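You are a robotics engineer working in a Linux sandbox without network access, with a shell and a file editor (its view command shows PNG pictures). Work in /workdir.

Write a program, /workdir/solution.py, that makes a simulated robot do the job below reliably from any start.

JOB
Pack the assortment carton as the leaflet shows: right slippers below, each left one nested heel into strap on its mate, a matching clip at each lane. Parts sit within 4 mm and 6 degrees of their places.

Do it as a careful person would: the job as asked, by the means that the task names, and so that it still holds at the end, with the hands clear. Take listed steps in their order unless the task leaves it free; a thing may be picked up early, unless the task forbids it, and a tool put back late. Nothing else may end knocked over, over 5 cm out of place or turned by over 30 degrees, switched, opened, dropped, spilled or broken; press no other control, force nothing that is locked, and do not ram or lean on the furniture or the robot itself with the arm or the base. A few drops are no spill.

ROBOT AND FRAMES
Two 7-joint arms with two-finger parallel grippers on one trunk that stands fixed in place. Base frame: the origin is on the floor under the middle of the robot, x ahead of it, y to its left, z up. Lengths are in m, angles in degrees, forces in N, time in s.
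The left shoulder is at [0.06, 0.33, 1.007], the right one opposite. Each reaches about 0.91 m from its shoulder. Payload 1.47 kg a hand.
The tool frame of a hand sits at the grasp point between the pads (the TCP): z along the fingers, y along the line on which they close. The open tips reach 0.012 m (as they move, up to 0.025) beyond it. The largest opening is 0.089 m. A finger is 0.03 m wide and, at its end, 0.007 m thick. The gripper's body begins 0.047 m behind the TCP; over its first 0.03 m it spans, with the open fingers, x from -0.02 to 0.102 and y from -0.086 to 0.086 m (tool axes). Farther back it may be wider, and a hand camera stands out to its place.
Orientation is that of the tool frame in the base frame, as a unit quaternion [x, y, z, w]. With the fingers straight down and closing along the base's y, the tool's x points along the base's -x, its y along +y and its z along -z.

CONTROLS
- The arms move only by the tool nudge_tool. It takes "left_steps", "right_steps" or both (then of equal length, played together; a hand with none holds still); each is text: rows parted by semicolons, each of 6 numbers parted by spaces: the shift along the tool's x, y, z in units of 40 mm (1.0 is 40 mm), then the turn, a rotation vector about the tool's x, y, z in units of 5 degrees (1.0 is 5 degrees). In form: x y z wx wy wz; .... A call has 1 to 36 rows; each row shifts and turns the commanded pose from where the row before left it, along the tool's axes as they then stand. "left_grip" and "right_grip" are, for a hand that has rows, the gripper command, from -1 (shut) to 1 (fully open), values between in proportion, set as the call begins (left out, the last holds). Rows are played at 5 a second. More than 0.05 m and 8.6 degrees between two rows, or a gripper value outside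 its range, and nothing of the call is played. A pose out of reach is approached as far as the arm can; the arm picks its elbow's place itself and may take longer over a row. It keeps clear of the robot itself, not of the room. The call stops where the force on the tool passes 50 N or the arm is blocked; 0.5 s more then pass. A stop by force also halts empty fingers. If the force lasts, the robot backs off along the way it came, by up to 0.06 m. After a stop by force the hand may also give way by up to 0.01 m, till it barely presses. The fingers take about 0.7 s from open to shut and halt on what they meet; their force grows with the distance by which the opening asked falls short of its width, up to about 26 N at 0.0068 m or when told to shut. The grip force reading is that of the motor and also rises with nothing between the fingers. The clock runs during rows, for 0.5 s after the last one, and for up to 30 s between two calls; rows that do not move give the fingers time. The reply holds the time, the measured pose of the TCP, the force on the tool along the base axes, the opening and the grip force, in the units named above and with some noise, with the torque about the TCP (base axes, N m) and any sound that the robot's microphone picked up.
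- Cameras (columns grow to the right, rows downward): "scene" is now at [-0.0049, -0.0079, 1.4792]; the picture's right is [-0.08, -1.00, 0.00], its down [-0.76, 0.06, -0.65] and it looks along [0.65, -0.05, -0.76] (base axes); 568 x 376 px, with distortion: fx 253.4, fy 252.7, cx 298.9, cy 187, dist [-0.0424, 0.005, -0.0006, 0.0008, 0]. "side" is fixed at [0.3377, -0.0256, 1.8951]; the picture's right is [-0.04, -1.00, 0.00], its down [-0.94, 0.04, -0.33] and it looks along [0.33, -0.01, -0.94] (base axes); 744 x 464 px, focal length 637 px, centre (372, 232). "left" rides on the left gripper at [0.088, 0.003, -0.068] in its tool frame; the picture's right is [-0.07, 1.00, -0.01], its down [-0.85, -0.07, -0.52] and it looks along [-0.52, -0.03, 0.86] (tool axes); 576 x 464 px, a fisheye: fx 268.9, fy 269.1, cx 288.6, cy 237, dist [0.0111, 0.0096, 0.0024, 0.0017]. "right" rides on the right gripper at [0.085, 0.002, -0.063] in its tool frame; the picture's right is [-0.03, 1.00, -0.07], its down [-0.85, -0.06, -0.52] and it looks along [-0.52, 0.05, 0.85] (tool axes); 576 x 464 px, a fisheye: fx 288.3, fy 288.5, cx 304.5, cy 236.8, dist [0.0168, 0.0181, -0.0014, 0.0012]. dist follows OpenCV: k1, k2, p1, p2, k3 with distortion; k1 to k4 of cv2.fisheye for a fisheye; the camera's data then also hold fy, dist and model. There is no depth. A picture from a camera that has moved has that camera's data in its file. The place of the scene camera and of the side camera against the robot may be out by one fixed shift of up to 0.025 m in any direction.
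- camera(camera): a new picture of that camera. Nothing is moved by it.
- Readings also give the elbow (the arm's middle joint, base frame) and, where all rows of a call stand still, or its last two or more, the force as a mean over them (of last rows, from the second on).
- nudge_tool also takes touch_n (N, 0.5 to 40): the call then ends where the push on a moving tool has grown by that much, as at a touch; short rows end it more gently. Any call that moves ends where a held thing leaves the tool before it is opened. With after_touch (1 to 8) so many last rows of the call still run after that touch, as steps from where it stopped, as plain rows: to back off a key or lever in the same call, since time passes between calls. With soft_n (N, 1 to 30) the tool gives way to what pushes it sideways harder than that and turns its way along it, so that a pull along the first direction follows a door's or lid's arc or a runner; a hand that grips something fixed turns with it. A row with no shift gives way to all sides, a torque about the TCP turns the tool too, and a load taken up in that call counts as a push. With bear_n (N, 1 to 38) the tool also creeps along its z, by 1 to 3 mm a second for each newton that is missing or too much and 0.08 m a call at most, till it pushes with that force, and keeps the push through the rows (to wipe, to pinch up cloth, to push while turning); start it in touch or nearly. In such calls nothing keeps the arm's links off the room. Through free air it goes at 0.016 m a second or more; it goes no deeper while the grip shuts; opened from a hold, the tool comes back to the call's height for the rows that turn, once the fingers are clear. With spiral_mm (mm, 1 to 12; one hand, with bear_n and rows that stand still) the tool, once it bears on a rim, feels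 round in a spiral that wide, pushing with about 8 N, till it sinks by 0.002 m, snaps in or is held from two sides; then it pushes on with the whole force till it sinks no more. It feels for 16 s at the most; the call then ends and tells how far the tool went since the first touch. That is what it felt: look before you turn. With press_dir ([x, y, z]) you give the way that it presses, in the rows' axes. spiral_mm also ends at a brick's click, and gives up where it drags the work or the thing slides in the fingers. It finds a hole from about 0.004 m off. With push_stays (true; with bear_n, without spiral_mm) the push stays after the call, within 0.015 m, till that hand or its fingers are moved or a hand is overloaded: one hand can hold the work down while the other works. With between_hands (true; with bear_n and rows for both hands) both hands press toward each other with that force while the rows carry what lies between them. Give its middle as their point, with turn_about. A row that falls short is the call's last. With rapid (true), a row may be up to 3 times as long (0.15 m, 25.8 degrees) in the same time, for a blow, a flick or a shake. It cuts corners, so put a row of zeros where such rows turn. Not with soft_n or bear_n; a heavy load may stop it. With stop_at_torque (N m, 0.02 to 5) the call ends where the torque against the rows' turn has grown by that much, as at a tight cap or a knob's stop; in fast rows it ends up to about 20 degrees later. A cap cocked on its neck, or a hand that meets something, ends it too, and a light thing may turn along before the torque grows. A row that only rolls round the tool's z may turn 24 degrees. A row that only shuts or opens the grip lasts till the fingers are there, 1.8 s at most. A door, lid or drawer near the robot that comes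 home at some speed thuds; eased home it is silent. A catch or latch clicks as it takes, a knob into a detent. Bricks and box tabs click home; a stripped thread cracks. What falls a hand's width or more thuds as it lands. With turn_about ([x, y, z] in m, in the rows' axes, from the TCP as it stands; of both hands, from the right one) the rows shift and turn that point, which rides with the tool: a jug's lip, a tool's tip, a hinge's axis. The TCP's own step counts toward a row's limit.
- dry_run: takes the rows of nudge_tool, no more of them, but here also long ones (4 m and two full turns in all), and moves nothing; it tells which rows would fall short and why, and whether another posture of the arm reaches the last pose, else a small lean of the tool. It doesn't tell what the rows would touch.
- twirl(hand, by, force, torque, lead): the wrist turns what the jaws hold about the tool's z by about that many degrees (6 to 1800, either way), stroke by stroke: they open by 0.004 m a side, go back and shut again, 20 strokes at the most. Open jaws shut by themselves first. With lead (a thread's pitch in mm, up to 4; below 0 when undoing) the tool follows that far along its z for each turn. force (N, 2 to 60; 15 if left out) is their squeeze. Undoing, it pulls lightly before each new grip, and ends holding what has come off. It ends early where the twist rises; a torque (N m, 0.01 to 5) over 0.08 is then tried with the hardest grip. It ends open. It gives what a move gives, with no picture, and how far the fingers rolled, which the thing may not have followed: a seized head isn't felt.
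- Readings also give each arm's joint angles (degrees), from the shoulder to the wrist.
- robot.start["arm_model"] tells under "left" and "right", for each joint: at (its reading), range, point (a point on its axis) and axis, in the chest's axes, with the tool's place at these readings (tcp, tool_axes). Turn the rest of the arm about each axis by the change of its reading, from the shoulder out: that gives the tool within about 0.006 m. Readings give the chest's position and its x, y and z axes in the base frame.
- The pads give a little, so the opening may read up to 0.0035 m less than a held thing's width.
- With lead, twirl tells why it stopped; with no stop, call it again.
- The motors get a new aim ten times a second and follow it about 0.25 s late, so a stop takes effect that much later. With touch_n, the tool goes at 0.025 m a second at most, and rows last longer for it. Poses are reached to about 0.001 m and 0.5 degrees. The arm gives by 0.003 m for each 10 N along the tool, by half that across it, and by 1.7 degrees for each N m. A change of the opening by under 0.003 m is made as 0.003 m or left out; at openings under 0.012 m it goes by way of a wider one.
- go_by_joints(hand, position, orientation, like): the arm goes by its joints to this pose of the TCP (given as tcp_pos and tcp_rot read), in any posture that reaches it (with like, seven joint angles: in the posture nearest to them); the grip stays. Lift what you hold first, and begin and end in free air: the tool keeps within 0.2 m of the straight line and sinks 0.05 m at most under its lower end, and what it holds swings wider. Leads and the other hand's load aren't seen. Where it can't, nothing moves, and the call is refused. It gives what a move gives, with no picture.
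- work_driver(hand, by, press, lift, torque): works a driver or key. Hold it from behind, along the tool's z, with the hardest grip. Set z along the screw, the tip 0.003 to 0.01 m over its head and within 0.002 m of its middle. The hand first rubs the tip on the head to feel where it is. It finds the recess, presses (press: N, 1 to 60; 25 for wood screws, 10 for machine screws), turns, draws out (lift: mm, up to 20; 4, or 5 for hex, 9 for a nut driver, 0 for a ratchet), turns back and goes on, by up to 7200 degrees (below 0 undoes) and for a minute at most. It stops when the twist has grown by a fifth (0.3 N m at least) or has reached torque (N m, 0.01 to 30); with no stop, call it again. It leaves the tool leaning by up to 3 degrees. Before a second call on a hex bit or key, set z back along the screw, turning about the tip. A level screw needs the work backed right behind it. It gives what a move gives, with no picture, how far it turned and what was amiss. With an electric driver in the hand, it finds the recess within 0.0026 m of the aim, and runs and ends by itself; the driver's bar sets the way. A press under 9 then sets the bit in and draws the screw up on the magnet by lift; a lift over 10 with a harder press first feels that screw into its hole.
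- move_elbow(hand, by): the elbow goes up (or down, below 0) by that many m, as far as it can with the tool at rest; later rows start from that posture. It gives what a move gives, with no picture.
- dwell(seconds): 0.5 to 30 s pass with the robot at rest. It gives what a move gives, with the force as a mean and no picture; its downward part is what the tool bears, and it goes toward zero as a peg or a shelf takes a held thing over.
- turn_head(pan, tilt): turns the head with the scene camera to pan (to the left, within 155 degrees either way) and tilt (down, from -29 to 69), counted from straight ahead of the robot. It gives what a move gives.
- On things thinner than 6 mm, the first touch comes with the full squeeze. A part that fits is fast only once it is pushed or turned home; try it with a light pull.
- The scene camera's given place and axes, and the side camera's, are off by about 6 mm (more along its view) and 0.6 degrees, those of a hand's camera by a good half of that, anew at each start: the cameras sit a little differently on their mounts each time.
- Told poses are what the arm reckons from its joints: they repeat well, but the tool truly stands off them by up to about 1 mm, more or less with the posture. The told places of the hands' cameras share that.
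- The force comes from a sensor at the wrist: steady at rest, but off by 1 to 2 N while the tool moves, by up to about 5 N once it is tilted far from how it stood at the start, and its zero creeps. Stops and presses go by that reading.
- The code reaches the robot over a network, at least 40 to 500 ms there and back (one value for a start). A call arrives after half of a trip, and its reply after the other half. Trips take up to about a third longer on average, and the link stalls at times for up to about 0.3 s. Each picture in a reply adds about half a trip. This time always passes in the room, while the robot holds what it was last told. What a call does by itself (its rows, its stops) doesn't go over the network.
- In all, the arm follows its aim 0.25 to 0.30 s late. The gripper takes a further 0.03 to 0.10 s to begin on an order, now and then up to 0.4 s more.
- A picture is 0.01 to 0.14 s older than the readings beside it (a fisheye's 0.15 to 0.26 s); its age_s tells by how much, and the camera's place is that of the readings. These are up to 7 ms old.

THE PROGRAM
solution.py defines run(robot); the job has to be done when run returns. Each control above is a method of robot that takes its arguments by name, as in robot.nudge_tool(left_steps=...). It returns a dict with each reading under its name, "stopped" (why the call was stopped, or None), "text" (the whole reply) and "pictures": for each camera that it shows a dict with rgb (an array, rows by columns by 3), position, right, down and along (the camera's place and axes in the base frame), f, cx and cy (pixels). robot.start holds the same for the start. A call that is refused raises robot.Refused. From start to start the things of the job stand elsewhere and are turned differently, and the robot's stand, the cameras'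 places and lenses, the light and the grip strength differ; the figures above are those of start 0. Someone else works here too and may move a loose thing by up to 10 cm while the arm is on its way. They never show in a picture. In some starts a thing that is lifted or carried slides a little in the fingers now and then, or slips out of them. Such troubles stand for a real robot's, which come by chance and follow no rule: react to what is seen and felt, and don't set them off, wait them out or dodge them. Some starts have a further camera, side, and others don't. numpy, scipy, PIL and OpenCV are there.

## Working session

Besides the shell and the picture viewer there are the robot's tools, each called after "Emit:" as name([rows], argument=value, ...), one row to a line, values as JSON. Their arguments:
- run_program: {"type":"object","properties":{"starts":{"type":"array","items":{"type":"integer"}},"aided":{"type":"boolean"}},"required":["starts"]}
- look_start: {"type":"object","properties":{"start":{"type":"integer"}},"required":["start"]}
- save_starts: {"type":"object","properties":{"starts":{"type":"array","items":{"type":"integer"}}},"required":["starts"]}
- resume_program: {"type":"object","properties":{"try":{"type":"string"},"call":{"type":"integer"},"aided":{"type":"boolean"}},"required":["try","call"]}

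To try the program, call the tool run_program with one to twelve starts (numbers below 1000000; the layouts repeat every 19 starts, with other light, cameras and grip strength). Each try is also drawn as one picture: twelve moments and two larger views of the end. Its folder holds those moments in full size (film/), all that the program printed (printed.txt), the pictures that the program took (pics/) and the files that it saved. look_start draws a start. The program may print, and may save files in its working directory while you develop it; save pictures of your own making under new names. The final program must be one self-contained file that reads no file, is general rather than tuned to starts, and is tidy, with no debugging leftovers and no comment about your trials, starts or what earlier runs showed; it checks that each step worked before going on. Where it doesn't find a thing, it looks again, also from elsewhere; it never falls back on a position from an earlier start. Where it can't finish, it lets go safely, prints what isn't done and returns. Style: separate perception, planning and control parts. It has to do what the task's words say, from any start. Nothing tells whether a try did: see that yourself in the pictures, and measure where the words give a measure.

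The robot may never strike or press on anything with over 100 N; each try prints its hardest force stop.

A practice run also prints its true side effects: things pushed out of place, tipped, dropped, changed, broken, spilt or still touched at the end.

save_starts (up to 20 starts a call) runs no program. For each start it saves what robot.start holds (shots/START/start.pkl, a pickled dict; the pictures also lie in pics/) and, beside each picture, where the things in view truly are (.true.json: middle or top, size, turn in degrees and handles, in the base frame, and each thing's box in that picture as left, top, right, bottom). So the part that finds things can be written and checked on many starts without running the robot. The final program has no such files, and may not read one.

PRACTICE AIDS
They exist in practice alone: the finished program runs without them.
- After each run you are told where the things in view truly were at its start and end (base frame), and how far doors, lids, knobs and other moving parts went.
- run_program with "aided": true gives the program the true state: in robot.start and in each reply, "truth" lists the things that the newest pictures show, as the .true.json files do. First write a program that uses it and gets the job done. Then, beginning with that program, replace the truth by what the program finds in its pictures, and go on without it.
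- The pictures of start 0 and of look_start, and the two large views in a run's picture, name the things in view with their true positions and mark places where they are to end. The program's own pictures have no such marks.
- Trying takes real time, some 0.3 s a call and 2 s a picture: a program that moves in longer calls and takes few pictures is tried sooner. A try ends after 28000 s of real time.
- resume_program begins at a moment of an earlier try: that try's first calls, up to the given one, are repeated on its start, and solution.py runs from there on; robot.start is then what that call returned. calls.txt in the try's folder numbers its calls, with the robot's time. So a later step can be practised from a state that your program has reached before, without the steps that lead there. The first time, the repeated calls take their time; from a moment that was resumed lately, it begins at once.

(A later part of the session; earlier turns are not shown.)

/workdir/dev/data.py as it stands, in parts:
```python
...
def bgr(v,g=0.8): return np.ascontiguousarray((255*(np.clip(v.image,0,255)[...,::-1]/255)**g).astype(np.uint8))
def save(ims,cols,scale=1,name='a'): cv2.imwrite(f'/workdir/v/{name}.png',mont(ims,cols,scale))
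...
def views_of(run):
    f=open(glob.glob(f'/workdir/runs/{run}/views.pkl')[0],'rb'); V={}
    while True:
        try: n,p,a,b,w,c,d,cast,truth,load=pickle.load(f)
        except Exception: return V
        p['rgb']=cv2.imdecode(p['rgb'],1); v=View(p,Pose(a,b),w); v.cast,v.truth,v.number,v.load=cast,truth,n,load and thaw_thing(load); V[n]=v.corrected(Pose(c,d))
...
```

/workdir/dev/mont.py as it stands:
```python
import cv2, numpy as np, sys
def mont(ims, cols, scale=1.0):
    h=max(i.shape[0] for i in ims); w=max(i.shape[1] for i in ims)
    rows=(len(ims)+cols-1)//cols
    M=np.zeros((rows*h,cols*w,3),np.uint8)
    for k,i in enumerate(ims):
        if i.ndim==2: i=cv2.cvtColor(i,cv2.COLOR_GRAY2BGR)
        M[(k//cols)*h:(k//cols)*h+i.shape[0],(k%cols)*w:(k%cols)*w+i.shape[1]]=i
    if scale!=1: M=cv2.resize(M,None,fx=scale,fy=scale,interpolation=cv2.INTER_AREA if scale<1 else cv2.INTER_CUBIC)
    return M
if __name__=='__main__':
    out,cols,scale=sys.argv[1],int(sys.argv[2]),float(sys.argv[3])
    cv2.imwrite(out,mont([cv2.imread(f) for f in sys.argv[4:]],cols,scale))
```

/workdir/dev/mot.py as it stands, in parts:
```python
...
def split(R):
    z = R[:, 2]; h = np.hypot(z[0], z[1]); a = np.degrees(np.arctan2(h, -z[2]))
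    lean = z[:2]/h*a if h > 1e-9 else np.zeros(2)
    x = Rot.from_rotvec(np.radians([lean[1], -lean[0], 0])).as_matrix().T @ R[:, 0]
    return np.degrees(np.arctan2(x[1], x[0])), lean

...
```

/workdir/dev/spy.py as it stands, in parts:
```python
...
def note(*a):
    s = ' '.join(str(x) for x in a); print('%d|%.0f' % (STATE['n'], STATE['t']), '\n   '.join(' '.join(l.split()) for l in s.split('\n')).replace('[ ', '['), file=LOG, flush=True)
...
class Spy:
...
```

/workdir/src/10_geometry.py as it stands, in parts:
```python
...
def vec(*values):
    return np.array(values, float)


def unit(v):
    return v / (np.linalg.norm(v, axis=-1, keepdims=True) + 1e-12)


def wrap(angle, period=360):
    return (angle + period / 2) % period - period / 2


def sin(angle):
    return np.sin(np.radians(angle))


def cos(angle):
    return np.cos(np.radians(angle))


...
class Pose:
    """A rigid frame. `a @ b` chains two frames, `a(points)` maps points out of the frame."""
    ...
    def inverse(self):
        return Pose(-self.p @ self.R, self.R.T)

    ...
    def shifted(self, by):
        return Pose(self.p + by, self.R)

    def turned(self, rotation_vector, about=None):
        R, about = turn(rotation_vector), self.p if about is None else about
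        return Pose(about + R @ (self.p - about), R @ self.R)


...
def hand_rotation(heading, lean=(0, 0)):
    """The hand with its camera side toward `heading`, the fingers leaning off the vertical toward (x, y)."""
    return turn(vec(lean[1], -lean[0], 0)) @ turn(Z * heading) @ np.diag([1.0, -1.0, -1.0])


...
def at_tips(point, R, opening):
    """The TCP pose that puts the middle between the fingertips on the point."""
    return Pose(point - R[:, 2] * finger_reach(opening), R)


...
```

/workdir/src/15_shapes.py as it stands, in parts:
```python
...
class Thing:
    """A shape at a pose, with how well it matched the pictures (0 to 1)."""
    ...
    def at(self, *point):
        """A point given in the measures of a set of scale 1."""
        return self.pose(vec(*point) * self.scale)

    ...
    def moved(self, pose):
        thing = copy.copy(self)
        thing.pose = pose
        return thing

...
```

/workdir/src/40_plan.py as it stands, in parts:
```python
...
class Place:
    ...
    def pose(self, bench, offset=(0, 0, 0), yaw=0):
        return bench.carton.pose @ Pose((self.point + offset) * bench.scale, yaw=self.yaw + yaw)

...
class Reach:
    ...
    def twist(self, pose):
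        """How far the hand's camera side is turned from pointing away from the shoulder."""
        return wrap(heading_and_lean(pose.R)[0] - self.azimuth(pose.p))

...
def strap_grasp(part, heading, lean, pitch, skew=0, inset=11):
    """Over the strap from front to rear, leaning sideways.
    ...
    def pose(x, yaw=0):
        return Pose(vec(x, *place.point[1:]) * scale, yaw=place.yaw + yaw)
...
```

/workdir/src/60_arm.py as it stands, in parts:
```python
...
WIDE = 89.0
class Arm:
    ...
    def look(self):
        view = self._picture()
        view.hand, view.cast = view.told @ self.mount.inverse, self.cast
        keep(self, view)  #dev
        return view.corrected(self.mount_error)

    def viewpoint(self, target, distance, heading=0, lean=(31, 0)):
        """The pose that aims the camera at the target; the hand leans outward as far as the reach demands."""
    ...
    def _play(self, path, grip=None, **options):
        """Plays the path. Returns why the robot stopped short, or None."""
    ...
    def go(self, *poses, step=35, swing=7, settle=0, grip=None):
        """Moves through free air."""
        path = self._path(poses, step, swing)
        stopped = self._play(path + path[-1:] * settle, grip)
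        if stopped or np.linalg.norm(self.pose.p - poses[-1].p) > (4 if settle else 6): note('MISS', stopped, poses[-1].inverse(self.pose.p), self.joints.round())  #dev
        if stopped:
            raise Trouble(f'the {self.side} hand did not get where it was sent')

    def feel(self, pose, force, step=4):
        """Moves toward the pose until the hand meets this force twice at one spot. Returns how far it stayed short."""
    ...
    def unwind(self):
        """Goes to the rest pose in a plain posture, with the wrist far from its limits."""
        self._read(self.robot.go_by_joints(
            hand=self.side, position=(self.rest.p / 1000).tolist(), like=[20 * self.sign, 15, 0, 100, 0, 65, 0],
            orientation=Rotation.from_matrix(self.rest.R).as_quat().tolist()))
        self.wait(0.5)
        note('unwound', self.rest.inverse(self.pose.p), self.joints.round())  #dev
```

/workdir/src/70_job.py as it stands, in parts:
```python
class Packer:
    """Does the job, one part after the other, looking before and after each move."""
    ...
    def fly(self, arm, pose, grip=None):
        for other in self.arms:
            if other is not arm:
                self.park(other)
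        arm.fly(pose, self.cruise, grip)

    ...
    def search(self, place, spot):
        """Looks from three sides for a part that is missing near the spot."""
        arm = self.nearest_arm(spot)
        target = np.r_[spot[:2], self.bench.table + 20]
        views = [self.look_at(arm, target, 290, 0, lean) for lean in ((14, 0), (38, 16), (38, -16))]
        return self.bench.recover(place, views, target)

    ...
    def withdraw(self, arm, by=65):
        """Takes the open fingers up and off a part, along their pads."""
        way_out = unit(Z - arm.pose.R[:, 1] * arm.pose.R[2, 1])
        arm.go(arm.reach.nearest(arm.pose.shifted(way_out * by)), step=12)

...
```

View /workdir/runs/022_start108/film.png

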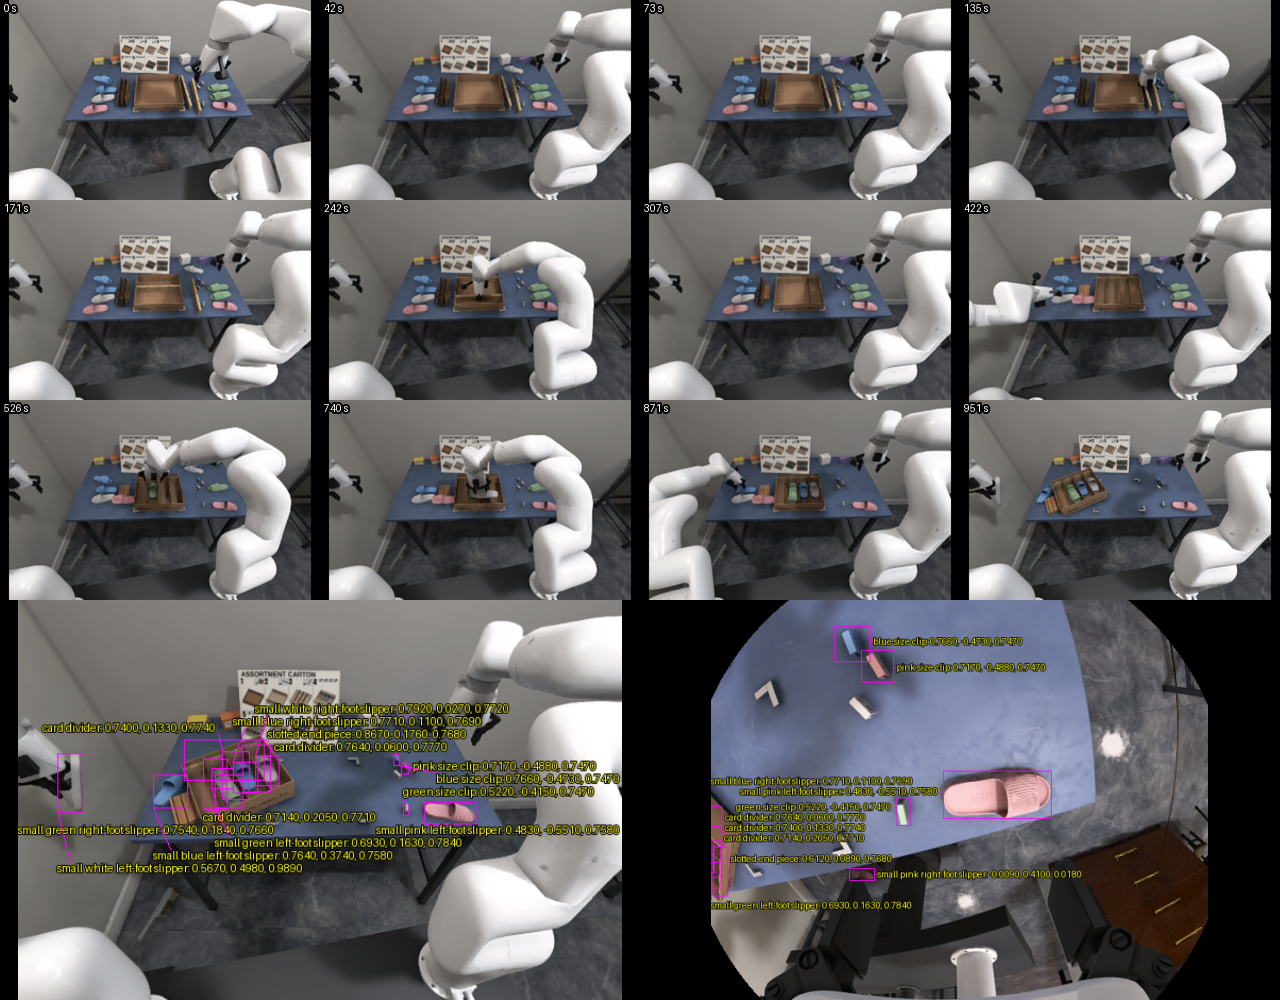

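```bash
cd /workdir && cat > /tmp/k.py <<'E'
import glob,re,sys
for d in sorted(glob.glob('/workdir/runs/%s*'%sys.argv[1])):
    out=[]; cur=None
    for l in open(d+'/log.txt'):
        w=l.split()
        if len(w)<2 or '|' not in w[0]: continue
        t=int(w[0].split('|')[1])
        if w[1]=='==': cur=None
        if w[1]=='carry' and 'slipper' in w[3]: cur=['%s/%s:'%(w[5],{0:13,2:9,8:5}.get(int(w[7])-int(w[5]),'?'))]; out.append(cur)
        if cur is None: continue
        if w[1]=='grip': cur.append('%.0f'%float(w[2][1:].split('/')[0])); t0=t
        if w[1]=='load': cur.append('>%.0f/%s'%(float(w[3][1:].split('/')[0]),w[3].split('/')[1]))
        if w[1]=='TROUBLE' and ('slipped' in l or 'not find' in l): cur.append('X%d'%(t-t0))
    print(d[-3:],' '.join(''.join(c) for c in out))
E
python /tmp/k.py 022; python -c "import mujoco" ; cd dev; cat > /tmp/k2.py <<'E'
import sys; sys.path.insert(0,'/workdir/dev')
from data import *
V=views_of('022_start108'); print(list(V)[-22:])
save([bgr(V[n]) for n in V if 200<=n<=203 or 409<=n<=416 or n==443 or 216<n<220],3,0.8)
E
python /tmp/k2.py
```

```text
100 0/9:0X2 0/9:39>37/26 0/5:38>36/25 40/13:38>36/25 0/9:38>38/22 0/9:39>37/23 0/13:39>37/26 10/13:40>38/24 0/13:41>38/26 10/13:38>36/25
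101 0/5:37>36/23 25/13:37>36/24 0/9:38>36/23 30/13:0X3 0/13:38>36/25 0/13:37>36/26 0/13:38>36/25 0/13:39>37/23 0/13:38>36/24
102 35/13:39>37/26 0/9:38>37/26 0/5:38>37/26 40/13:39>37/25 0/9:39>37/26 0/13:39>37/26 0/13:40>38/23 0/13:40>38/26 10/13:41>39/23 0/13:39>37/25 0/13:39>38/26
103 
104 
105 0/9:37>36/26 40/13:0X3 30/9:36>35/23 0/9:37>36/23 30/13:36X4 25/13:38>36/23 0/13:37>35/25 0/9:38>35/27 10/13:36>35/26 0/13: 0/13:38>36/23 0/13:38>36/22 10/13:38X3 15/9:37>36/26 0/9:36>35/24
106 0/9:39>37/22 35/13:38>37/20 0/9:38>37/22 30/13: 30/9:38>35/20 0/5:38>36/20 0/13:39>37/20 5/13:39>37/22 0/13:39>36/22 0/13:39>37/20 0/13:39>37/22
107 0/13:38>36/24X11 0/13:38>36/23 30/13:37>36/23 0/9:38>35/24 0/5:38X2 5/5:37X2 0/13:39>36/22 20/9:37>35/21 25/9:37>34/22
108 0/5:43X2 0/5:42X2 0/9:0X3 0/9:44>40/18 35/13:43>40/17 0/13:44>40/17 25/13:42>39/19 0/13:44>41/17 0/13:44>40/18 10/13:44X3 10/9:43X3 10/13:46X3 10/13:44>40/18
109 0/9:38>36/24 30/13:37>35/25 0/9:37>37/23 0/13:38>37/25 0/9:38>36/23 30/13:38>37/25 0/9:38>37/23 0/13:38>37/23 0/13:38>37/22 0/13:38>36/24 0/13:38>37/24
110 0/9:43>40/18 5/5:42>40/18 0/9:43>40/18 25/13:43>40/18 0/9:43>40/18 0/13:0X3 0/9:43>40/17 5/13:43>40/18 0/13:43>41/17 45/9:43>40/18 0/13:43>41/18
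111 0/9:40>38/25 35/13:0X2 20/13:40>38/23 0/9:40>38/25 40/13:40X9 0/13:40>38/26 0/13:40>38/25 0/13:40X3 0/9:40>38/25 15/9:40>38/24
[353, 355, 363, 365, 367, 374, 383, 385, 388, 397, 399, 401, 403, 412, 414, 416, 418, 427, 429, 431, 436, 443]
```

View /workdir/v/a.png

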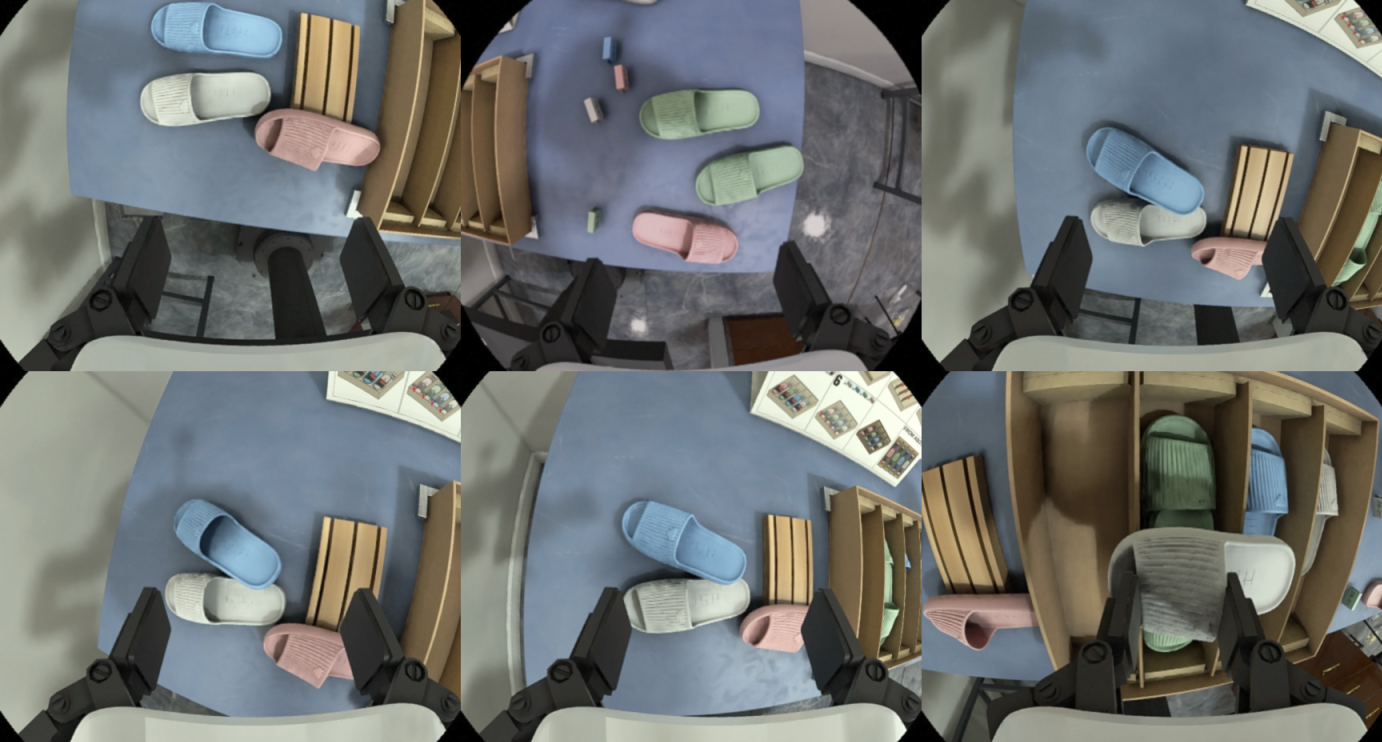

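```bash
cd /workdir && cat > /tmp/k3.py <<'E'
import glob,re,sys
for d in sorted(glob.glob('/workdir/runs/02[02]*')):
    n=0
    for l in open(d+'/log.txt'):
        l=' '.join(l.split()); w=l.split()
        if len(w)<3: continue
        if w[1]=='carry': lean=w[5]
        if w[1]=='load':
            m=re.search(r'assumed T\[([^\]]*)\] y(\S+) t(\d+)', l)
            if not m: continue
            e=[float(x) for x in m[1].split()]; soft=w[2][:4] in('righ','left')
            if d[-12:].count('020') and soft: continue
            if max(map(abs,e))>(3.5 if soft else 2.2) or int(m[3])>(6 if soft else 1): print(d[-3:],w[0],w[2],'l'+lean,w[3],w[4],m[0][8:])
E
python /tmp/k3.py; ./seg 107 95 345 120 | grep -v -E "track|grip|felt|EXTRA"| head -70; for s in 102 105 111; do grep -B6 "slipped" runs/022_start$s/log.txt | tail -7 | sed 's/  */ /g' | cut -c1-110 | grep -E "grip|STOP|load|TROUB|felt"; done
```

```text
rt1 134|312 divider l25 w2.8/23 m0.36 T[0.5 0.2 -19.9] y-0.4 t1
rt1 201|460 divider l35 w3.2/23 m0.85 T[181.3 -128.2 -6.5] y89.9 t90
102 131|301 divider l20 w2.7/25 m0.63 T[-0. -0.4 -5. ] y0.4 t0
102 265|583 right-green l0 w37.2/26 m0.78 T[0.3 -0.5 0.8] y0.2 t7
102 504|1112 left-white l0 w37.2/25 m0.72 T[-0. -1.6 2.5] y-1.4 t7
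104 99|265 piece l0 w14.7/28 m0.58 T[-0.3 0.3 -4.9] y-0.5 t0
104 128|342 clip-pink l0 w9.7/28 m0.58 T[0.8 -0. -3.3] y0.4 t0
105 407|965 right-white l0 w34.6/27 m0.76 T[0.5 -1.8 3.2] y0.4 t7
106 408|900 left-green l0 w36.4/22 m0.74 T[0.1 -2.4 3.3] y-0.6 t7
107 165|361 divider l20 w2.9/23 m0.51 T[41.8 1.7 17.7] y0.4 t5
107 189|404 divider l20 w2.9/23 m0.52 T[11.4 1.4 17.4] y-0.1 t3
107 206|433 divider l20 w2.9/23 m0.68 T[-0.3 1.7 2.8] y0.3 t2
107 278|576 divider l20 w2.9/23 m0.72 T[15.7 -0.8 1.8] y0.0 t3
109 148|335 divider l20 w2.8/25 m0.49 T[-4.1 1.4 22.5] y-0.5 t0
110 223|527 right-green l5 w39.5/18 m0.67 T[1.2 -0.2 0.2] y0.0 t7
111 101|239 piece l0 w15.1/28 m0.75 T[-1.5 -1. -4.6] y0.1 t1
111 130|305 divider l20 w2.9/24 m0.61 T[0.2 0.7 -7.2] y-0.2 t0
105|236 at [0.1 0.3 2.2] -0.0
105|236 == near end piece
105|236 carry right put_end_piece lean 0 gcost 0 cost 15 [-54 0 4] 65
114|257 load piece w14.8/25 m0.75 [0.2 0.5 -2.7] [0 0.3 0.2] assumed T[1.9 1.8 -2.2] y0.3 t0 seen T[1.7 1.3 0.5] y0.1 t0
126|280 at [73.8 0.4 -0.1] 0.6
126|280 == near end piece
136|306 at [-0.3 -0.4 0 ] -0.1
136|306 == right divider
136|306 carry left put_divider lean 15 gcost 5 cost 5 [0 -72 4] 0
144|322 load divider w2.9/23 m0.67 [-0.6 -0.8 -0.3] [-0 0 -0.3] assumed T[0.1 0 0.4] y0.1 t0 seen T[0.7 0.8 0.7] y0.4 t0
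152|336 at [-7 1.3 -17.2] -0.2
152|336 == right divider
152|336 carry right put_divider lean 20 gcost 0 cost 0 [0 -72 4] 0
165|361 load divider w2.9/23 m0.51 [-0.2 -0.2 0.1] [0 -0 -0.1] assumed T[41.8 1.7 17.7] y0.4 t5 seen T[41.9 2 17.6] y0.5
174|376 at [26.4 -4.9 15.2] -0.3
174|376 == right divider
179|387 carry right put_divider lean 20 gcost 0 cost 0 [0 -72 4] 0
189|404 load divider w2.9/23 m0.52 [-0.2 -0.3 0.1] [-0 -0 -0] assumed T[11.4 1.4 17.4] y-0.1 t3 seen T[11.6 1.7 17.2] y-
198|419 at [17.2 -0 30.9] 0.2
198|419 == right divider
198|419 carry right put_divider lean 20 gcost 0 cost 0 [0 -72 4] 0
206|433 load divider w2.9/23 m0.68 [1.8 0.3 0.2] [0 -0 0.2] assumed T[-0.3 1.7 2.8] y0.3 t2 seen T[-2.1 1.4 2.6] y0.1 t2
214|447 at [-0.2 0.5 0 ] 0.1
214|447 == middle divider
214|447 carry left put_divider lean 15 gcost 5 cost 5 [0 0 4] 0
223|468 load divider w2.9/22 m0.65 [-0.6 -0.7 -0.2] [-0 0 -0.3] assumed T[-0.1 -0 0.8] y0.1 t0 seen T[0.6 0.7 1.1] y0.4 
231|482 at [-4.3 0.2 -11.1] -0.2
231|482 == middle divider
231|482 carry right shift lean 20 gcost 0 cost 0 [0 0 4] 0
246|516 MISS None [12.7 1.2 -4.3] [34 47 -3 72 -10 44 35]
250|520 at [1.2 1 0 ] 0.1
250|520 == left divider
250|520 carry left put_divider lean 20 gcost 0 cost 0 [0 72 4] 0
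259|540 load divider w2.9/23 m0.65 [-0.8 -0.8 -0.3] [-0 0 -0.2] assumed T[-0.2 -0.4 -0 ] y0.1 t0 seen T[0.6 0.4 0.3] y0.
267|554 at [-12.7 1.1 -24.9] 0.3
267|554 == left divider
270|561 carry left put_divider lean 20 gcost 0 cost 0 [0 72 4] 0
278|576 load divider w2.9/23 m0.72 [0.1 -0.7 -0.2] [-0 0 -0.2] assumed T[15.7 -0.8 1.8] y0.0 t3 seen T[15.6 -0 2.1] y0.3
287|590 at [-1.5 -0.6 0 ] 0.5
287|590 == right slipper 1
287|590 carry right put_slipper lean 0 gcost 0 cost 11 [-59 42 60] 180
297|621 load right-pink w36.4/24 m0.71 [0.1 -0.9 0.9] [-3.1 0 -0.1] assumed T[0.7 -2.1 1.9] y1.3 t4 seen T[0.5 -1.2 0.9]
300|624 TROUBLE the part has slipped out of the fingers
301|627 MISS None [-1.6 -7.1 2.4] [40 45 -20 61 23 72 18]
308|639 recover
308|639 == right slipper 1
314|650 recover
316|661 TEXT heard: thud [39 31 -30 96 14 27 6]
323|667 survey -1
clip-pink 0.80 [891 -186 743] T[1.2 1.1 0.4] y-0.2 t0
right-green 0.75 [891 -332 743] T[-0.1 -0.2 0 ] y0.0 t0
right-blue 0.69 [674 -380 743] T[-0.9 -1.8 0 ] y-0.4 t0
left-blue 0.68 [773 -368 743] T[0.6 -0.7 0 ] y-0.4 t0
clip-white 0.68 [702 -260 743] -
clip-blue 0.67 [736 -275 743] T[-0.2 -0.6 0.4] y0.6 t0
right-pink 0.64 [550 -242 743] T[-0.2 -0.7 0 ] y0.6 t0
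clip-green 0.63 [622 -278 743] T[0.4 -0.5 0.4] y0.3 t0
332|690 survey 1
right-white 0.74 [640 407 743] T[-0.5 -3.3 0.1] y0.6 t0
left-pink 0.72 [543 432 743] T[-1.3 -3.7 0 ] y-0.2 t0
left-white 0.67 [746 413 743] T[-1.3 -3.1 0.1] y-0.8 t0
left-green 0.64 [833 451 743] T[-1.8 -2.9 0.1] y-0.5 t0
332|690 == right slipper 1
332|690 carry left put_slipper lean 0 gcost 0 cost 8 [-37 109 4] -90
341|720 load right-pink w36.4/23 m0.61 [0.7 -2.5 -1.8] [0.3 -0.1 2.5] assumed T[-1.9 0.9 0.8] y0.7 t3 seen T[-2.4 3.5 2.
344|725 TROUBLE the part met something on its way down
542|1198 grip w10.0/28 [10. 51. -20. 77. 19. 55. -35.] twist 25 slack 71
544|1202 STOP stopped in row 5 (right hand): the held thing left the tool; the comma w0.0 [-0.1 -0.7 0.4] [15.
545|1203 TROUBLE the part has slipped out of the fingers
650|1511 grip w9.9/28 [20. 26. -26. 122. 19. 36. -26.] twist 12 slack 231
652|1516 STOP stopped in row 12 (right hand): the held thing left the tool; the comm w0.0 [0.6 -0.9 0.7] [28. 
653|1518 TROUBLE the part has slipped out of the fingers
670|1576 grip w10.4/28 [2. 15. -10. 134. 5. 31. -18.] twist 15 slack 278
672|1580 STOP stopped in row 9 (right hand): the held thing left the tool; the comma w0.0 [-0.8 -1.8 1.7] [9. 
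673|1581 TROUBLE the part has slipped out of the fingers
```

```bash
cd /workdir
cat > dev/ex7.py <<'E'
def run(robot):
    robot=Spy(robot); P=Packer(robot); rng=np.random.default_rng(1)
    for a in P.arms: a.unwind()
    V=dict(A=(10,2.5,43.5,0),B=(10,-1,43.5,0),C=(10,-1,40.5,0),D=(18,-1,42,0),F=(3,-1,42,0),G=(10,-1,46.5,0),L=(12,-1,42,30),H=(14,1,63,0),K=(14,1,63,30),W=(0,1,52,0))
    keys=list(V); k=0; t0=time.time()
    for arm in P.arms[::-1]*2:
        arm.fly(arm.viewpoint(vec(640,400*arm.sign-40,750),330,0,(25,0)),930,WIDE); v=arm.look()
        L=sorted([t for t in v.truth if 'slipper' in t['name'] and t['centre'][0]<0.73],key=lambda t:abs(t['centre'][0]-.62))
        for first in L:
            t=first; s=max(t['size'])/0.154; home=None
            while k<70:
                if t is None or t['tilt']>3: break
                part=Thing(RIGHT_SLIPPER if 'right' in t['name'] else LEFT_SLIPPER,Pose(vec(*t['centre'])*1e3,yaw=t['yaw'])@Pose((0,1.2,-23*s)),s); home=home or part.pose
                key=keys[k%len(keys)]; pitch,depth,hold,lean=V[key]; heading=0 if abs(wrap(part.pose.yaw))<90 else 180
                g=strap_grasp(part,heading,lean,pitch).local.shifted(Z*(depth-2.5)); entry=62*s; touch=53*s
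                if key in 'HK':
                    g=at_tips(vec(cos(heading)*11*min(1,lean/25),39*s-2,depth+15*sin(lean)+49*sin(pitch)),g.R,76); entry=86; touch=75*s
                if key=='W':
                    g=at_tips(vec(0,12,depth),hand_rotation(90 if abs(arm.reach.twist(part.pose@Pose(R=hand_rotation(90))))<90 else -90),56); entry=72*s; touch=62*s
                hand=part.pose@g; way=unit(Z-hand.R[:,1]*hand.R[2,1])
                try:
                    arm.fly(hand.shifted(way*55),850,entry); v=arm.look(); t=next((u for u in v.truth if u['name']==first['name']),None)
                    if t is None or t['tilt']>3: note('R lost',t and t['tilt']); break
                    part.pose=Pose(vec(*t['centre'])*1e3,yaw=t['yaw'])@Pose((0,1.2,-23*s))
                    if np.linalg.norm((part.pose@g).p-hand.p)>6: continue
                    hand=part.pose@g; k+=1
                    short=arm.feel(hand,4)
                    if short>4: note('R blocked',key); P.withdraw(arm); continue
                    arm._play([arm.pose]*4,touch); arm._play([arm.pose]*6,hold*s); W=['%.1f/%.1f'%(arm.opening/s,arm.squeeze)]
                    local=arm.pose.inverse@part.pose; up=(home@g).shifted(Z*62)
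                    arm.go(hand.shifted(Z*62),step=10); W.append('%.1f'%arm.squeeze)
                    if arm.squeeze>0.8:
                        arm.go(up.shifted(Y*40),up.shifted(-Y*25).turned(Z*20),up.shifted(Z*20),up.shifted(Y*40).turned(-Z*20),up,step=20,swing=6); W.append('%.1f'%arm.squeeze)
                        arm.feel(up.shifted(-Z*45),4)
                    else: W.append('0')
                    v=arm.look(); t=next((u for u in v.truth if u['name']==first['name']),None); held=part.moved(v.hand@local)
                    note('R',key,*W,'%.1f/%.1f'%(arm.opening/s,arm.squeeze),t and ((vec(*t['centre'])*1e3-held.at(0,-1.2,23))@held.pose.R).round(1).tolist(),t and t['tilt'])
                    if arm.squeeze>0.8:
                        arm.feel(home@g,4); arm._play([arm.pose]*2,touch-3)
                        t=dict(first)
                    arm._play([arm.pose]*3,entry); P.withdraw(arm,55)
                except Trouble as e: note('R trouble',e); arm._play([arm.pose]*3,entry); break
        arm.fly(arm.rest,930)
        if k>=70: break
E
./build dev dev/ex7.py
```

```text
1709 solution.py
```

Emit:
run_program(starts=[105,107,108,111], aided=true)

```text
start 105: the program ran to its end; ended at 2037 s after 968 calls; force stops 0; side effects: none; picture: runs/023_start105/film.png
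truly, at the start (base frame, m): slotted end piece middle [0.682, -0.271, 0.756], turned 3.0 degrees; slotted end piece middle [0.69, -0.314, 0.756], turned -2.0 degrees; card divider middle [0.715, 0.186, 0.767], turned 164.0 degrees; card divider middle [0.708, 0.16, 0.767], turned 164.0 degrees; card divider middle [0.7, 0.135, 0.767], turned 164.0 degrees; small pink right-foot slipper middle [0.601, 0.36, 0.756], turned 1.0 degrees; small pink left-foot slipper middle [0.795, 0.278, 0.756], turned -174.0 degrees; pink size clip middle [0.725, -0.364, 0.746], turned -179.0 degrees; small green right-foot slipper middle [0.911, -0.448, 0.756], turned 0.0 degrees; small green left-foot slipper middle [0.761, -0.473, 0.756], turned 5.0 degrees; green size clip middle [0.668, -0.396, 0.746], turned 24.0 degrees; small blue right-foot slipper middle [0.878, 0.287, 0.756], turned 180.0 degrees; small blue left-foot slipper middle [0.545, -0.516, 0.756], turned 7.0 degrees; blue size clip middle [0.605, -0.363, 0.746], turned -36.0 degrees; small white right-foot slipper middle [0.648, -0.51, 0.756], turned -24.0 degrees; small white left-foot slipper middle [0.675, 0.313, 0.756], turned -16.0 degrees
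truly, at the end (base frame, m): slotted end piece middle [0.682, -0.271, 0.756], turned 3.0 degrees; slotted end piece middle [0.69, -0.314, 0.756], turned -2.0 degrees; card divider middle [0.715, 0.186, 0.767], turned 164.0 degrees; card divider middle [0.708, 0.16, 0.767], turned 164.0 degrees; card divider middle [0.7, 0.135, 0.767], turned 164.0 degrees; small pink right-foot slipper middle [0.602, 0.359, 0.756], turned 1.0 degrees; small pink left-foot slipper middle [0.795, 0.278, 0.756], turned -174.0 degrees; pink size clip middle [0.725, -0.364, 0.746], turned -179.0 degrees; small green right-foot slipper middle [0.911, -0.448, 0.756], turned 0.0 degrees; small green left-foot slipper middle [0.761, -0.473, 0.756], turned 5.0 degrees; green size clip middle [0.668, -0.396, 0.746], turned 24.0 degrees; small blue right-foot slipper middle [0.878, 0.287, 0.756], turned 180.0 degrees; small blue left-foot slipper middle [0.545, -0.516, 0.756], turned 7.0 degrees; blue size clip middle [0.605, -0.363, 0.746], turned -36.0 degrees; small white right-foot slipper middle [0.648, -0.51, 0.756], turned -24.0 degrees; small white left-foot slipper middle [0.675, 0.313, 0.756], turned -16.0 degrees

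start 107: the program ran to its end; ended at 1857 s after 980 calls; force stops 0; side effects: none; picture: runs/023_start107/film.png
truly, at the start (base frame, m): slotted end piece middle [0.687, -0.179, 0.766], turned 5.0 degrees; slotted end piece middle [0.727, -0.216, 0.766], turned 1.0 degrees; card divider middle [0.633, 0.277, 0.776], turned -180.0 degrees; card divider middle [0.654, 0.251, 0.776], turned -180.0 degrees; card divider middle [0.654, 0.225, 0.776], turned -180.0 degrees; small pink right-foot slipper middle [0.59, -0.376, 0.766], turned -179.0 degrees; small pink left-foot slipper middle [0.542, 0.436, 0.766], turned -149.0 degrees; pink size clip middle [0.892, -0.185, 0.756], turned -2.0 degrees; small green right-foot slipper middle [0.891, -0.332, 0.766], turned 6.0 degrees; small green left-foot slipper middle [0.834, 0.454, 0.766], turned -165.0 degrees; green size clip middle [0.622, -0.28, 0.756], turned -5.0 degrees; small blue right-foot slipper middle [0.675, -0.378, 0.766], turned -171.0 degrees; small blue left-foot slipper middle [0.774, -0.369, 0.766], turned 3.0 degrees; blue size clip middle [0.731, -0.273, 0.756], turned -25.0 degrees; small white right-foot slipper middle [0.641, 0.41, 0.766], turned 178.0 degrees; small white left-foot slipper middle [0.747, 0.416, 0.766], turned -180.0 degrees
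truly, at the end (base frame, m): slotted end piece middle [0.687, -0.179, 0.766], turned 5.0 degrees; slotted end piece middle [0.727, -0.216, 0.766], turned 1.0 degrees; card divider middle [0.633, 0.276, 0.777], turned -180.0 degrees; card divider middle [0.654, 0.251, 0.776], turned -180.0 degrees; card divider middle [0.654, 0.225, 0.776], turned -180.0 degrees; small pink right-foot slipper middle [0.59, -0.376, 0.766], turned -179.0 degrees; small pink left-foot slipper middle [0.541, 0.436, 0.766], turned -150.0 degrees; pink size clip middle [0.892, -0.185, 0.756], turned -2.0 degrees; small green right-foot slipper middle [0.891, -0.332, 0.766], turned 6.0 degrees; small green left-foot slipper middle [0.834, 0.454, 0.766], turned -165.0 degrees; green size clip middle [0.622, -0.28, 0.756], turned -5.0 degrees; small blue right-foot slipper middle [0.675, -0.378, 0.766], turned -171.0 degrees; small blue left-foot slipper middle [0.774, -0.369, 0.766], turned 3.0 degrees; blue size clip middle [0.731, -0.273, 0.756], turned -25.0 degrees; small white right-foot slipper middle [0.641, 0.411, 0.766], turned 178.0 degrees; small white left-foot slipper middle [0.747, 0.416, 0.766], turned -180.0 degrees

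start 108: the program ran to its end; ended at 1831 s after 951 calls; force stops 0; side effects: none; picture: runs/023_start108/film.png
truly, at the start (base frame, m): slotted end piece middle [0.652, -0.333, 0.758], turned -6.0 degrees; slotted end piece middle [0.604, -0.391, 0.758], turned -10.0 degrees; card divider middle [0.736, 0.124, 0.769], turned 174.0 degrees; card divider middle [0.733, 0.096, 0.769], turned 174.0 degrees; card divider middle [0.73, 0.069, 0.769], turned 174.0 degrees; small pink right-foot slipper middle [0.613, 0.289, 0.758], turned -1.0 degrees; small pink left-foot slipper middle [0.483, -0.551, 0.758], turned 160.0 degrees; pink size clip middle [0.717, -0.488, 0.747], turned 2.0 degrees; small green right-foot slipper middle [0.577, -0.567, 0.758], turned 6.0 degrees; small green left-foot slipper middle [0.655, -0.588, 0.758], turned 1.0 degrees; green size clip middle [0.522, -0.415, 0.747], turned -20.0 degrees; small blue right-foot slipper middle [0.91, 0.262, 0.758], turned 153.0 degrees; small blue left-foot slipper middle [0.784, 0.228, 0.758], turned -12.0 degrees; blue size clip middle [0.766, -0.473, 0.747], turned -6.0 degrees; small white right-foot slipper middle [0.896, -0.485, 0.758], turned -32.0 degrees; small white left-foot slipper middle [0.701, 0.244, 0.758], turned 3.0 degrees
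truly, at the end (base frame, m): slotted end piece middle [0.652, -0.333, 0.758], turned -6.0 degrees; slotted end piece middle [0.604, -0.391, 0.758], turned -10.0 degrees; card divider middle [0.736, 0.124, 0.769], turned 174.0 degrees; card divider middle [0.733, 0.096, 0.769], turned 174.0 degrees; card divider middle [0.73, 0.069, 0.769], turned 174.0 degrees; small pink right-foot slipper middle [0.613, 0.29, 0.758], turned 0.0 degrees; small pink left-foot slipper middle [0.483, -0.551, 0.758], turned 160.0 degrees; pink size clip middle [0.717, -0.488, 0.747], turned 2.0 degrees; small green right-foot slipper middle [0.577, -0.567, 0.758], turned 6.0 degrees; small green left-foot slipper middle [0.655, -0.588, 0.758], turned 1.0 degrees; green size clip middle [0.522, -0.415, 0.747], turned -20.0 degrees; small blue right-foot slipper middle [0.91, 0.262, 0.758], turned 153.0 degrees; small blue left-foot slipper middle [0.784, 0.228, 0.758], turned -12.0 degrees; blue size clip middle [0.766, -0.473, 0.747], turned -6.0 degrees; small white right-foot slipper middle [0.896, -0.485, 0.758], turned -32.0 degrees; small white left-foot slipper middle [0.701, 0.244, 0.758], turned 3.0 degrees

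start 111: the program ran to its end; ended at 1994 s after 966 calls; force stops 0; side effects: none; picture: runs/023_start111/film.png
truly, at the start (base frame, m): slotted end piece middle [0.692, -0.284, 0.766], turned -10.0 degrees; slotted end piece middle [0.664, -0.318, 0.766], turned -9.0 degrees; card divider middle [0.688, 0.154, 0.777], turned 169.0 degrees; card divider middle [0.682, 0.127, 0.777], turned 169.0 degrees; card divider middle [0.677, 0.1, 0.777], turned 169.0 degrees; small pink right-foot slipper middle [0.603, 0.343, 0.766], turned 12.0 degrees; small pink left-foot slipper middle [0.513, -0.52, 0.766], turned 172.0 degrees; pink size clip middle [0.691, -0.383, 0.756], turned 41.0 degrees; small green right-foot slipper middle [0.883, -0.495, 0.766], turned -11.0 degrees; small green left-foot slipper middle [0.687, 0.291, 0.766], turned -7.0 degrees; green size clip middle [0.869, -0.36, 0.756], turned -139.0 degrees; small blue right-foot slipper middle [0.9, 0.263, 0.766], turned 179.0 degrees; small blue left-foot slipper middle [0.684, -0.537, 0.766], turned 171.0 degrees; blue size clip middle [0.763, -0.375, 0.756], turned -172.0 degrees; small white right-foot slipper middle [0.618, -0.467, 0.766], turned -10.0 degrees; small white left-foot slipper middle [0.797, 0.28, 0.766], turned -163.0 degrees
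truly, at the end (base frame, m): slotted end piece middle [0.692, -0.284, 0.766], turned -10.0 degrees; slotted end piece middle [0.664, -0.318, 0.766], turned -9.0 degrees; card divider middle [0.688, 0.154, 0.777], turned 169.0 degrees; card divider middle [0.682, 0.127, 0.777], turned 169.0 degrees; card divider middle [0.677, 0.1, 0.777], turned 169.0 degrees; small pink right-foot slipper middle [0.603, 0.342, 0.766], turned 13.0 degrees; small pink left-foot slipper middle [0.513, -0.52, 0.766], turned 172.0 degrees; pink size clip middle [0.691, -0.383, 0.756], turned 41.0 degrees; small green right-foot slipper middle [0.883, -0.495, 0.766], turned -11.0 degrees; small green left-foot slipper middle [0.687, 0.291, 0.766], turned -7.0 degrees; green size clip middle [0.869, -0.36, 0.756], turned -139.0 degrees; small blue right-foot slipper middle [0.9, 0.263, 0.766], turned 179.0 degrees; small blue left-foot slipper middle [0.684, -0.537, 0.766], turned 171.0 degrees; blue size clip middle [0.763, -0.375, 0.756], turned -172.0 degrees; small white right-foot slipper middle [0.618, -0.467, 0.766], turned -10.0 degrees; small white left-foot slipper middle [0.797, 0.28, 0.766], turned -163.0 degrees
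```

```bash
cd /workdir; cat > /tmp/k4.py <<'E'
import glob,re,sys,collections,numpy as np
np.set_printoptions(precision=1,suppress=True)
R=collections.defaultdict(list)
for d in sorted(glob.glob('/workdir/runs/%s*'%sys.argv[1])):
    k=0
    for l in open(d+'/log.txt'):
        w=l.split()
        if len(w)>2 and w[1]=='R':
            k+=1; x=[float(v) for v in re.findall(r'-?[\d.]+',' '.join(w[3:]))]
            if len(x)==10: R[w[2]].append((d[-3:],k,w[0],np.array(x)))
            else: print(d[-3:],l.strip()[:80])
for key,L in R.items():
    M=np.median([x for *_,x in L],0); print(key,len(L),M)
    for s,k,n,x in L:
        if abs(x-M)[6:9].max()>2.2 or abs(x-M)[9]>2.5: print('     ',s,k,n,x)
E
python /tmp/k4.py 023 | sed 's/  */ /g'
```

```text
111 11|20 R trouble the left hand did not get where it was sent
A 28 [45.3 4.8 4.3 4.4 45.3 4.3 0.4 0.3 0.7 1. ]
 105 1 19|31 [ 45.1 5.8 0.1 0. 43.5 0.1 -6.2 7. -60.7 0. ]
 105 51 702|1468 [ 44.8 4.6 0. 0. 43.8 0. -2.7 5.5 -61.8 0. ]
 105 61 837|1759 [45.1 3. 3.1 3.1 45.1 3.6 -1.4 -0.2 -1.6 6. ]
 107 1 19|34 [45.1 4.9 4.2 4.5 45.1 5. -1.3 1.3 0.3 6. ]
 107 31 436|825 [ 45.1 4.3 4.9 4.7 43. 0.1 -7.6 3.3 -16.1 0. ]
 107 51 704|1337 [45.1 3.3 4.3 3. 45.3 4.1 -1.6 0.3 0.9 4. ]
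 107 61 849|1609 [45.3 4.7 4.6 3.9 45.1 4.3 0.4 -0.4 0.4 5. ]
B 28 [45.5 4.9 4.3 4.3 45.3 4.4 0.1 0.9 0.6 1. ]
 105 12 167|347 [ 44.8 4.1 0.2 0. 43.2 0.2 -1.3 0.6 -62.5 0. ]
 105 22 301|625 [ 44.8 4.2 0. 0. 43.5 0. -2.2 4.7 -60.8 0. ]
 107 32 447|846 [45.3 5. 3.7 3.7 45.1 3.9 -1.8 0.7 0.5 7. ]
 111 53 711|1470 [46.1 5.6 4.6 4.4 45.6 4.4 -0.7 1.3 0.4 5. ]
C 28 [43.5 7.5 6.6 6.7 43.5 6.5 0.4 1.2 1. 2. ]
D 28 [44.3 6.8 6. 6.1 44.3 6. 0.2 0.5 1.1 3. ]
 105 54 742|1550 [43.5 6.8 6.4 5.9 43.5 5.6 -1.5 0.1 -0.5 7. ]
 107 14 201|372 [43.8 7.4 4.9 5.6 44.3 5.4 -1.5 0.1 1.5 7. ]
 107 44 614|1161 [43.8 6.9 6.1 5.7 43.8 5.2 -1.8 0.4 1.1 7. ]
 111 5 61|123 [44.8 7.1 5.9 5.8 44.3 6. -1.1 1. 1.1 7. ]
F 28 [44.2 5.2 4.5 4.4 44. 4.4 0.2 0.3 0.3 1. ]
 105 35 484|1007 [ 43.5 4.4 4.1 0. 41.9 0. -9.7 39.3 -31.2 0. ]
 111 6 75|151 [44.3 6.5 4.7 5.3 43.6 4.4 0.3 0.7 0.9 4. ]
G 28 [47.8 3.2 2.7 2.5 47.7 2.4 0.2 1.1 -0.1 1. ]
 105 6 88|175 [47.7 1.8 2.9 2.6 47.7 2.4 -1.1 0.8 -2.3 8. ]
 105 16 220|453 [ 48.9 6.1 0.1 0. 45.7 0.1 -5.4 0.7 -61.8 0. ]
 105 36 497|1034 [47.7 1.9 2.2 1.9 47. 2.1 -0.3 1. -0.4 4. ]
 105 46 636|1325 [ 48. 5.8 0. 0. 46.7 0. -1.7 0.5 -61.6 0. ]
 107 36 504|949 [48.7 4.4 2.3 2.1 47.9 2.4 -1.1 2.1 -0.1 4. ]
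 107 46 640|1205 [ 47.4 2.2 0. 0. 45.8 0. -4.3 3.8 -61.9 0. ]
 107 66 922|1739 [47.4 2.2 2.3 2.4 47.4 1.7 -1.8 1.9 -0.2 4. ]
L 28 [44.3 5.8 5.5 5.1 43.8 5.2 0.5 0.2 0.5 2. ]
 105 17 231|479 [43.5 2.9 3.5 3.6 43.5 3.8 -0.4 -1. 1.7 6. ]
 105 27 372|770 [ 43.5 4.5 4. 0.1 41.6 0. -7.2 56.4 -19.5 0. ]
 105 37 510|1063 [43.5 3.3 3.9 3.4 43.8 3.2 1.5 -1.4 1.1 7. ]
 107 7 107|191 [ 44.3 5.1 5.9 0.2 41.3 0. 2.8 -16.2 -16.9 0. ]
 107 57 791|1495 [ 43.8 6.6 6.5 5.6 41.6 0. -0.7 -5.6 -18.8 0. ]
 107 67 935|1766 [43.8 4.5 8.5 5.8 43.8 5.7 -4.5 0.9 -4.1 11. ]
 111 18 240|489 [44.3 5.9 5.3 4.9 43.6 4.8 0.2 0. 2.1 6. ]
 111 48 643|1325 [44.3 6.8 5.8 5.9 44.1 5.6 -1.4 0.3 -0.9 5. ]
H 28 [65.3 7. 6.4 6.5 65.2 6.3 -0.5 -0.8 1.1 2. ]
 107 18 255|475 [65.3 5.7 6.5 5.4 64.8 4.6 -1.2 -0.4 0.6 5. ]
 107 38 533|1004 [ 64.5 4.3 6.2 0.1 61.9 0. -15.1 -43.9 -15. 0. ]
 107 68 948|1792 [64.8 6.8 5.2 5. 64.5 4.7 -1.4 -0. 1.7 6. ]
K 28 [65.1 6.5 6.2 6. 65.3 6.1 0.3 -2.1 1.1 2. ]
 107 9 132|241 [64.8 5.7 6. 5.3 64.8 6. -2.3 -2.4 0.9 2. ]
 107 29 408|768 [64.8 7.2 6.4 6. 64.8 6.6 -2.6 -2.3 2.1 2. ]
 107 39 546|1032 [64.8 6.5 6.2 5.4 64.8 5.8 -3. -1.7 -0.2 2. ]
 107 49 678|1283 [64.8 6.3 5.8 6. 64.8 6.1 -2.4 -1.8 2. 2. ]
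 107 59 820|1551 [64.5 6.1 6.4 5.7 64.5 5.7 -3.1 -1.7 0.5 2. ]
W 28 [53.8 4.5 3.8 3.9 53.5 3.8 0.2 -0.6 -0.1 0. ]
 105 40 552|1156 [53.1 4. 3.1 2.7 53.1 3.4 1.1 -2.1 -1.8 4. ]
```

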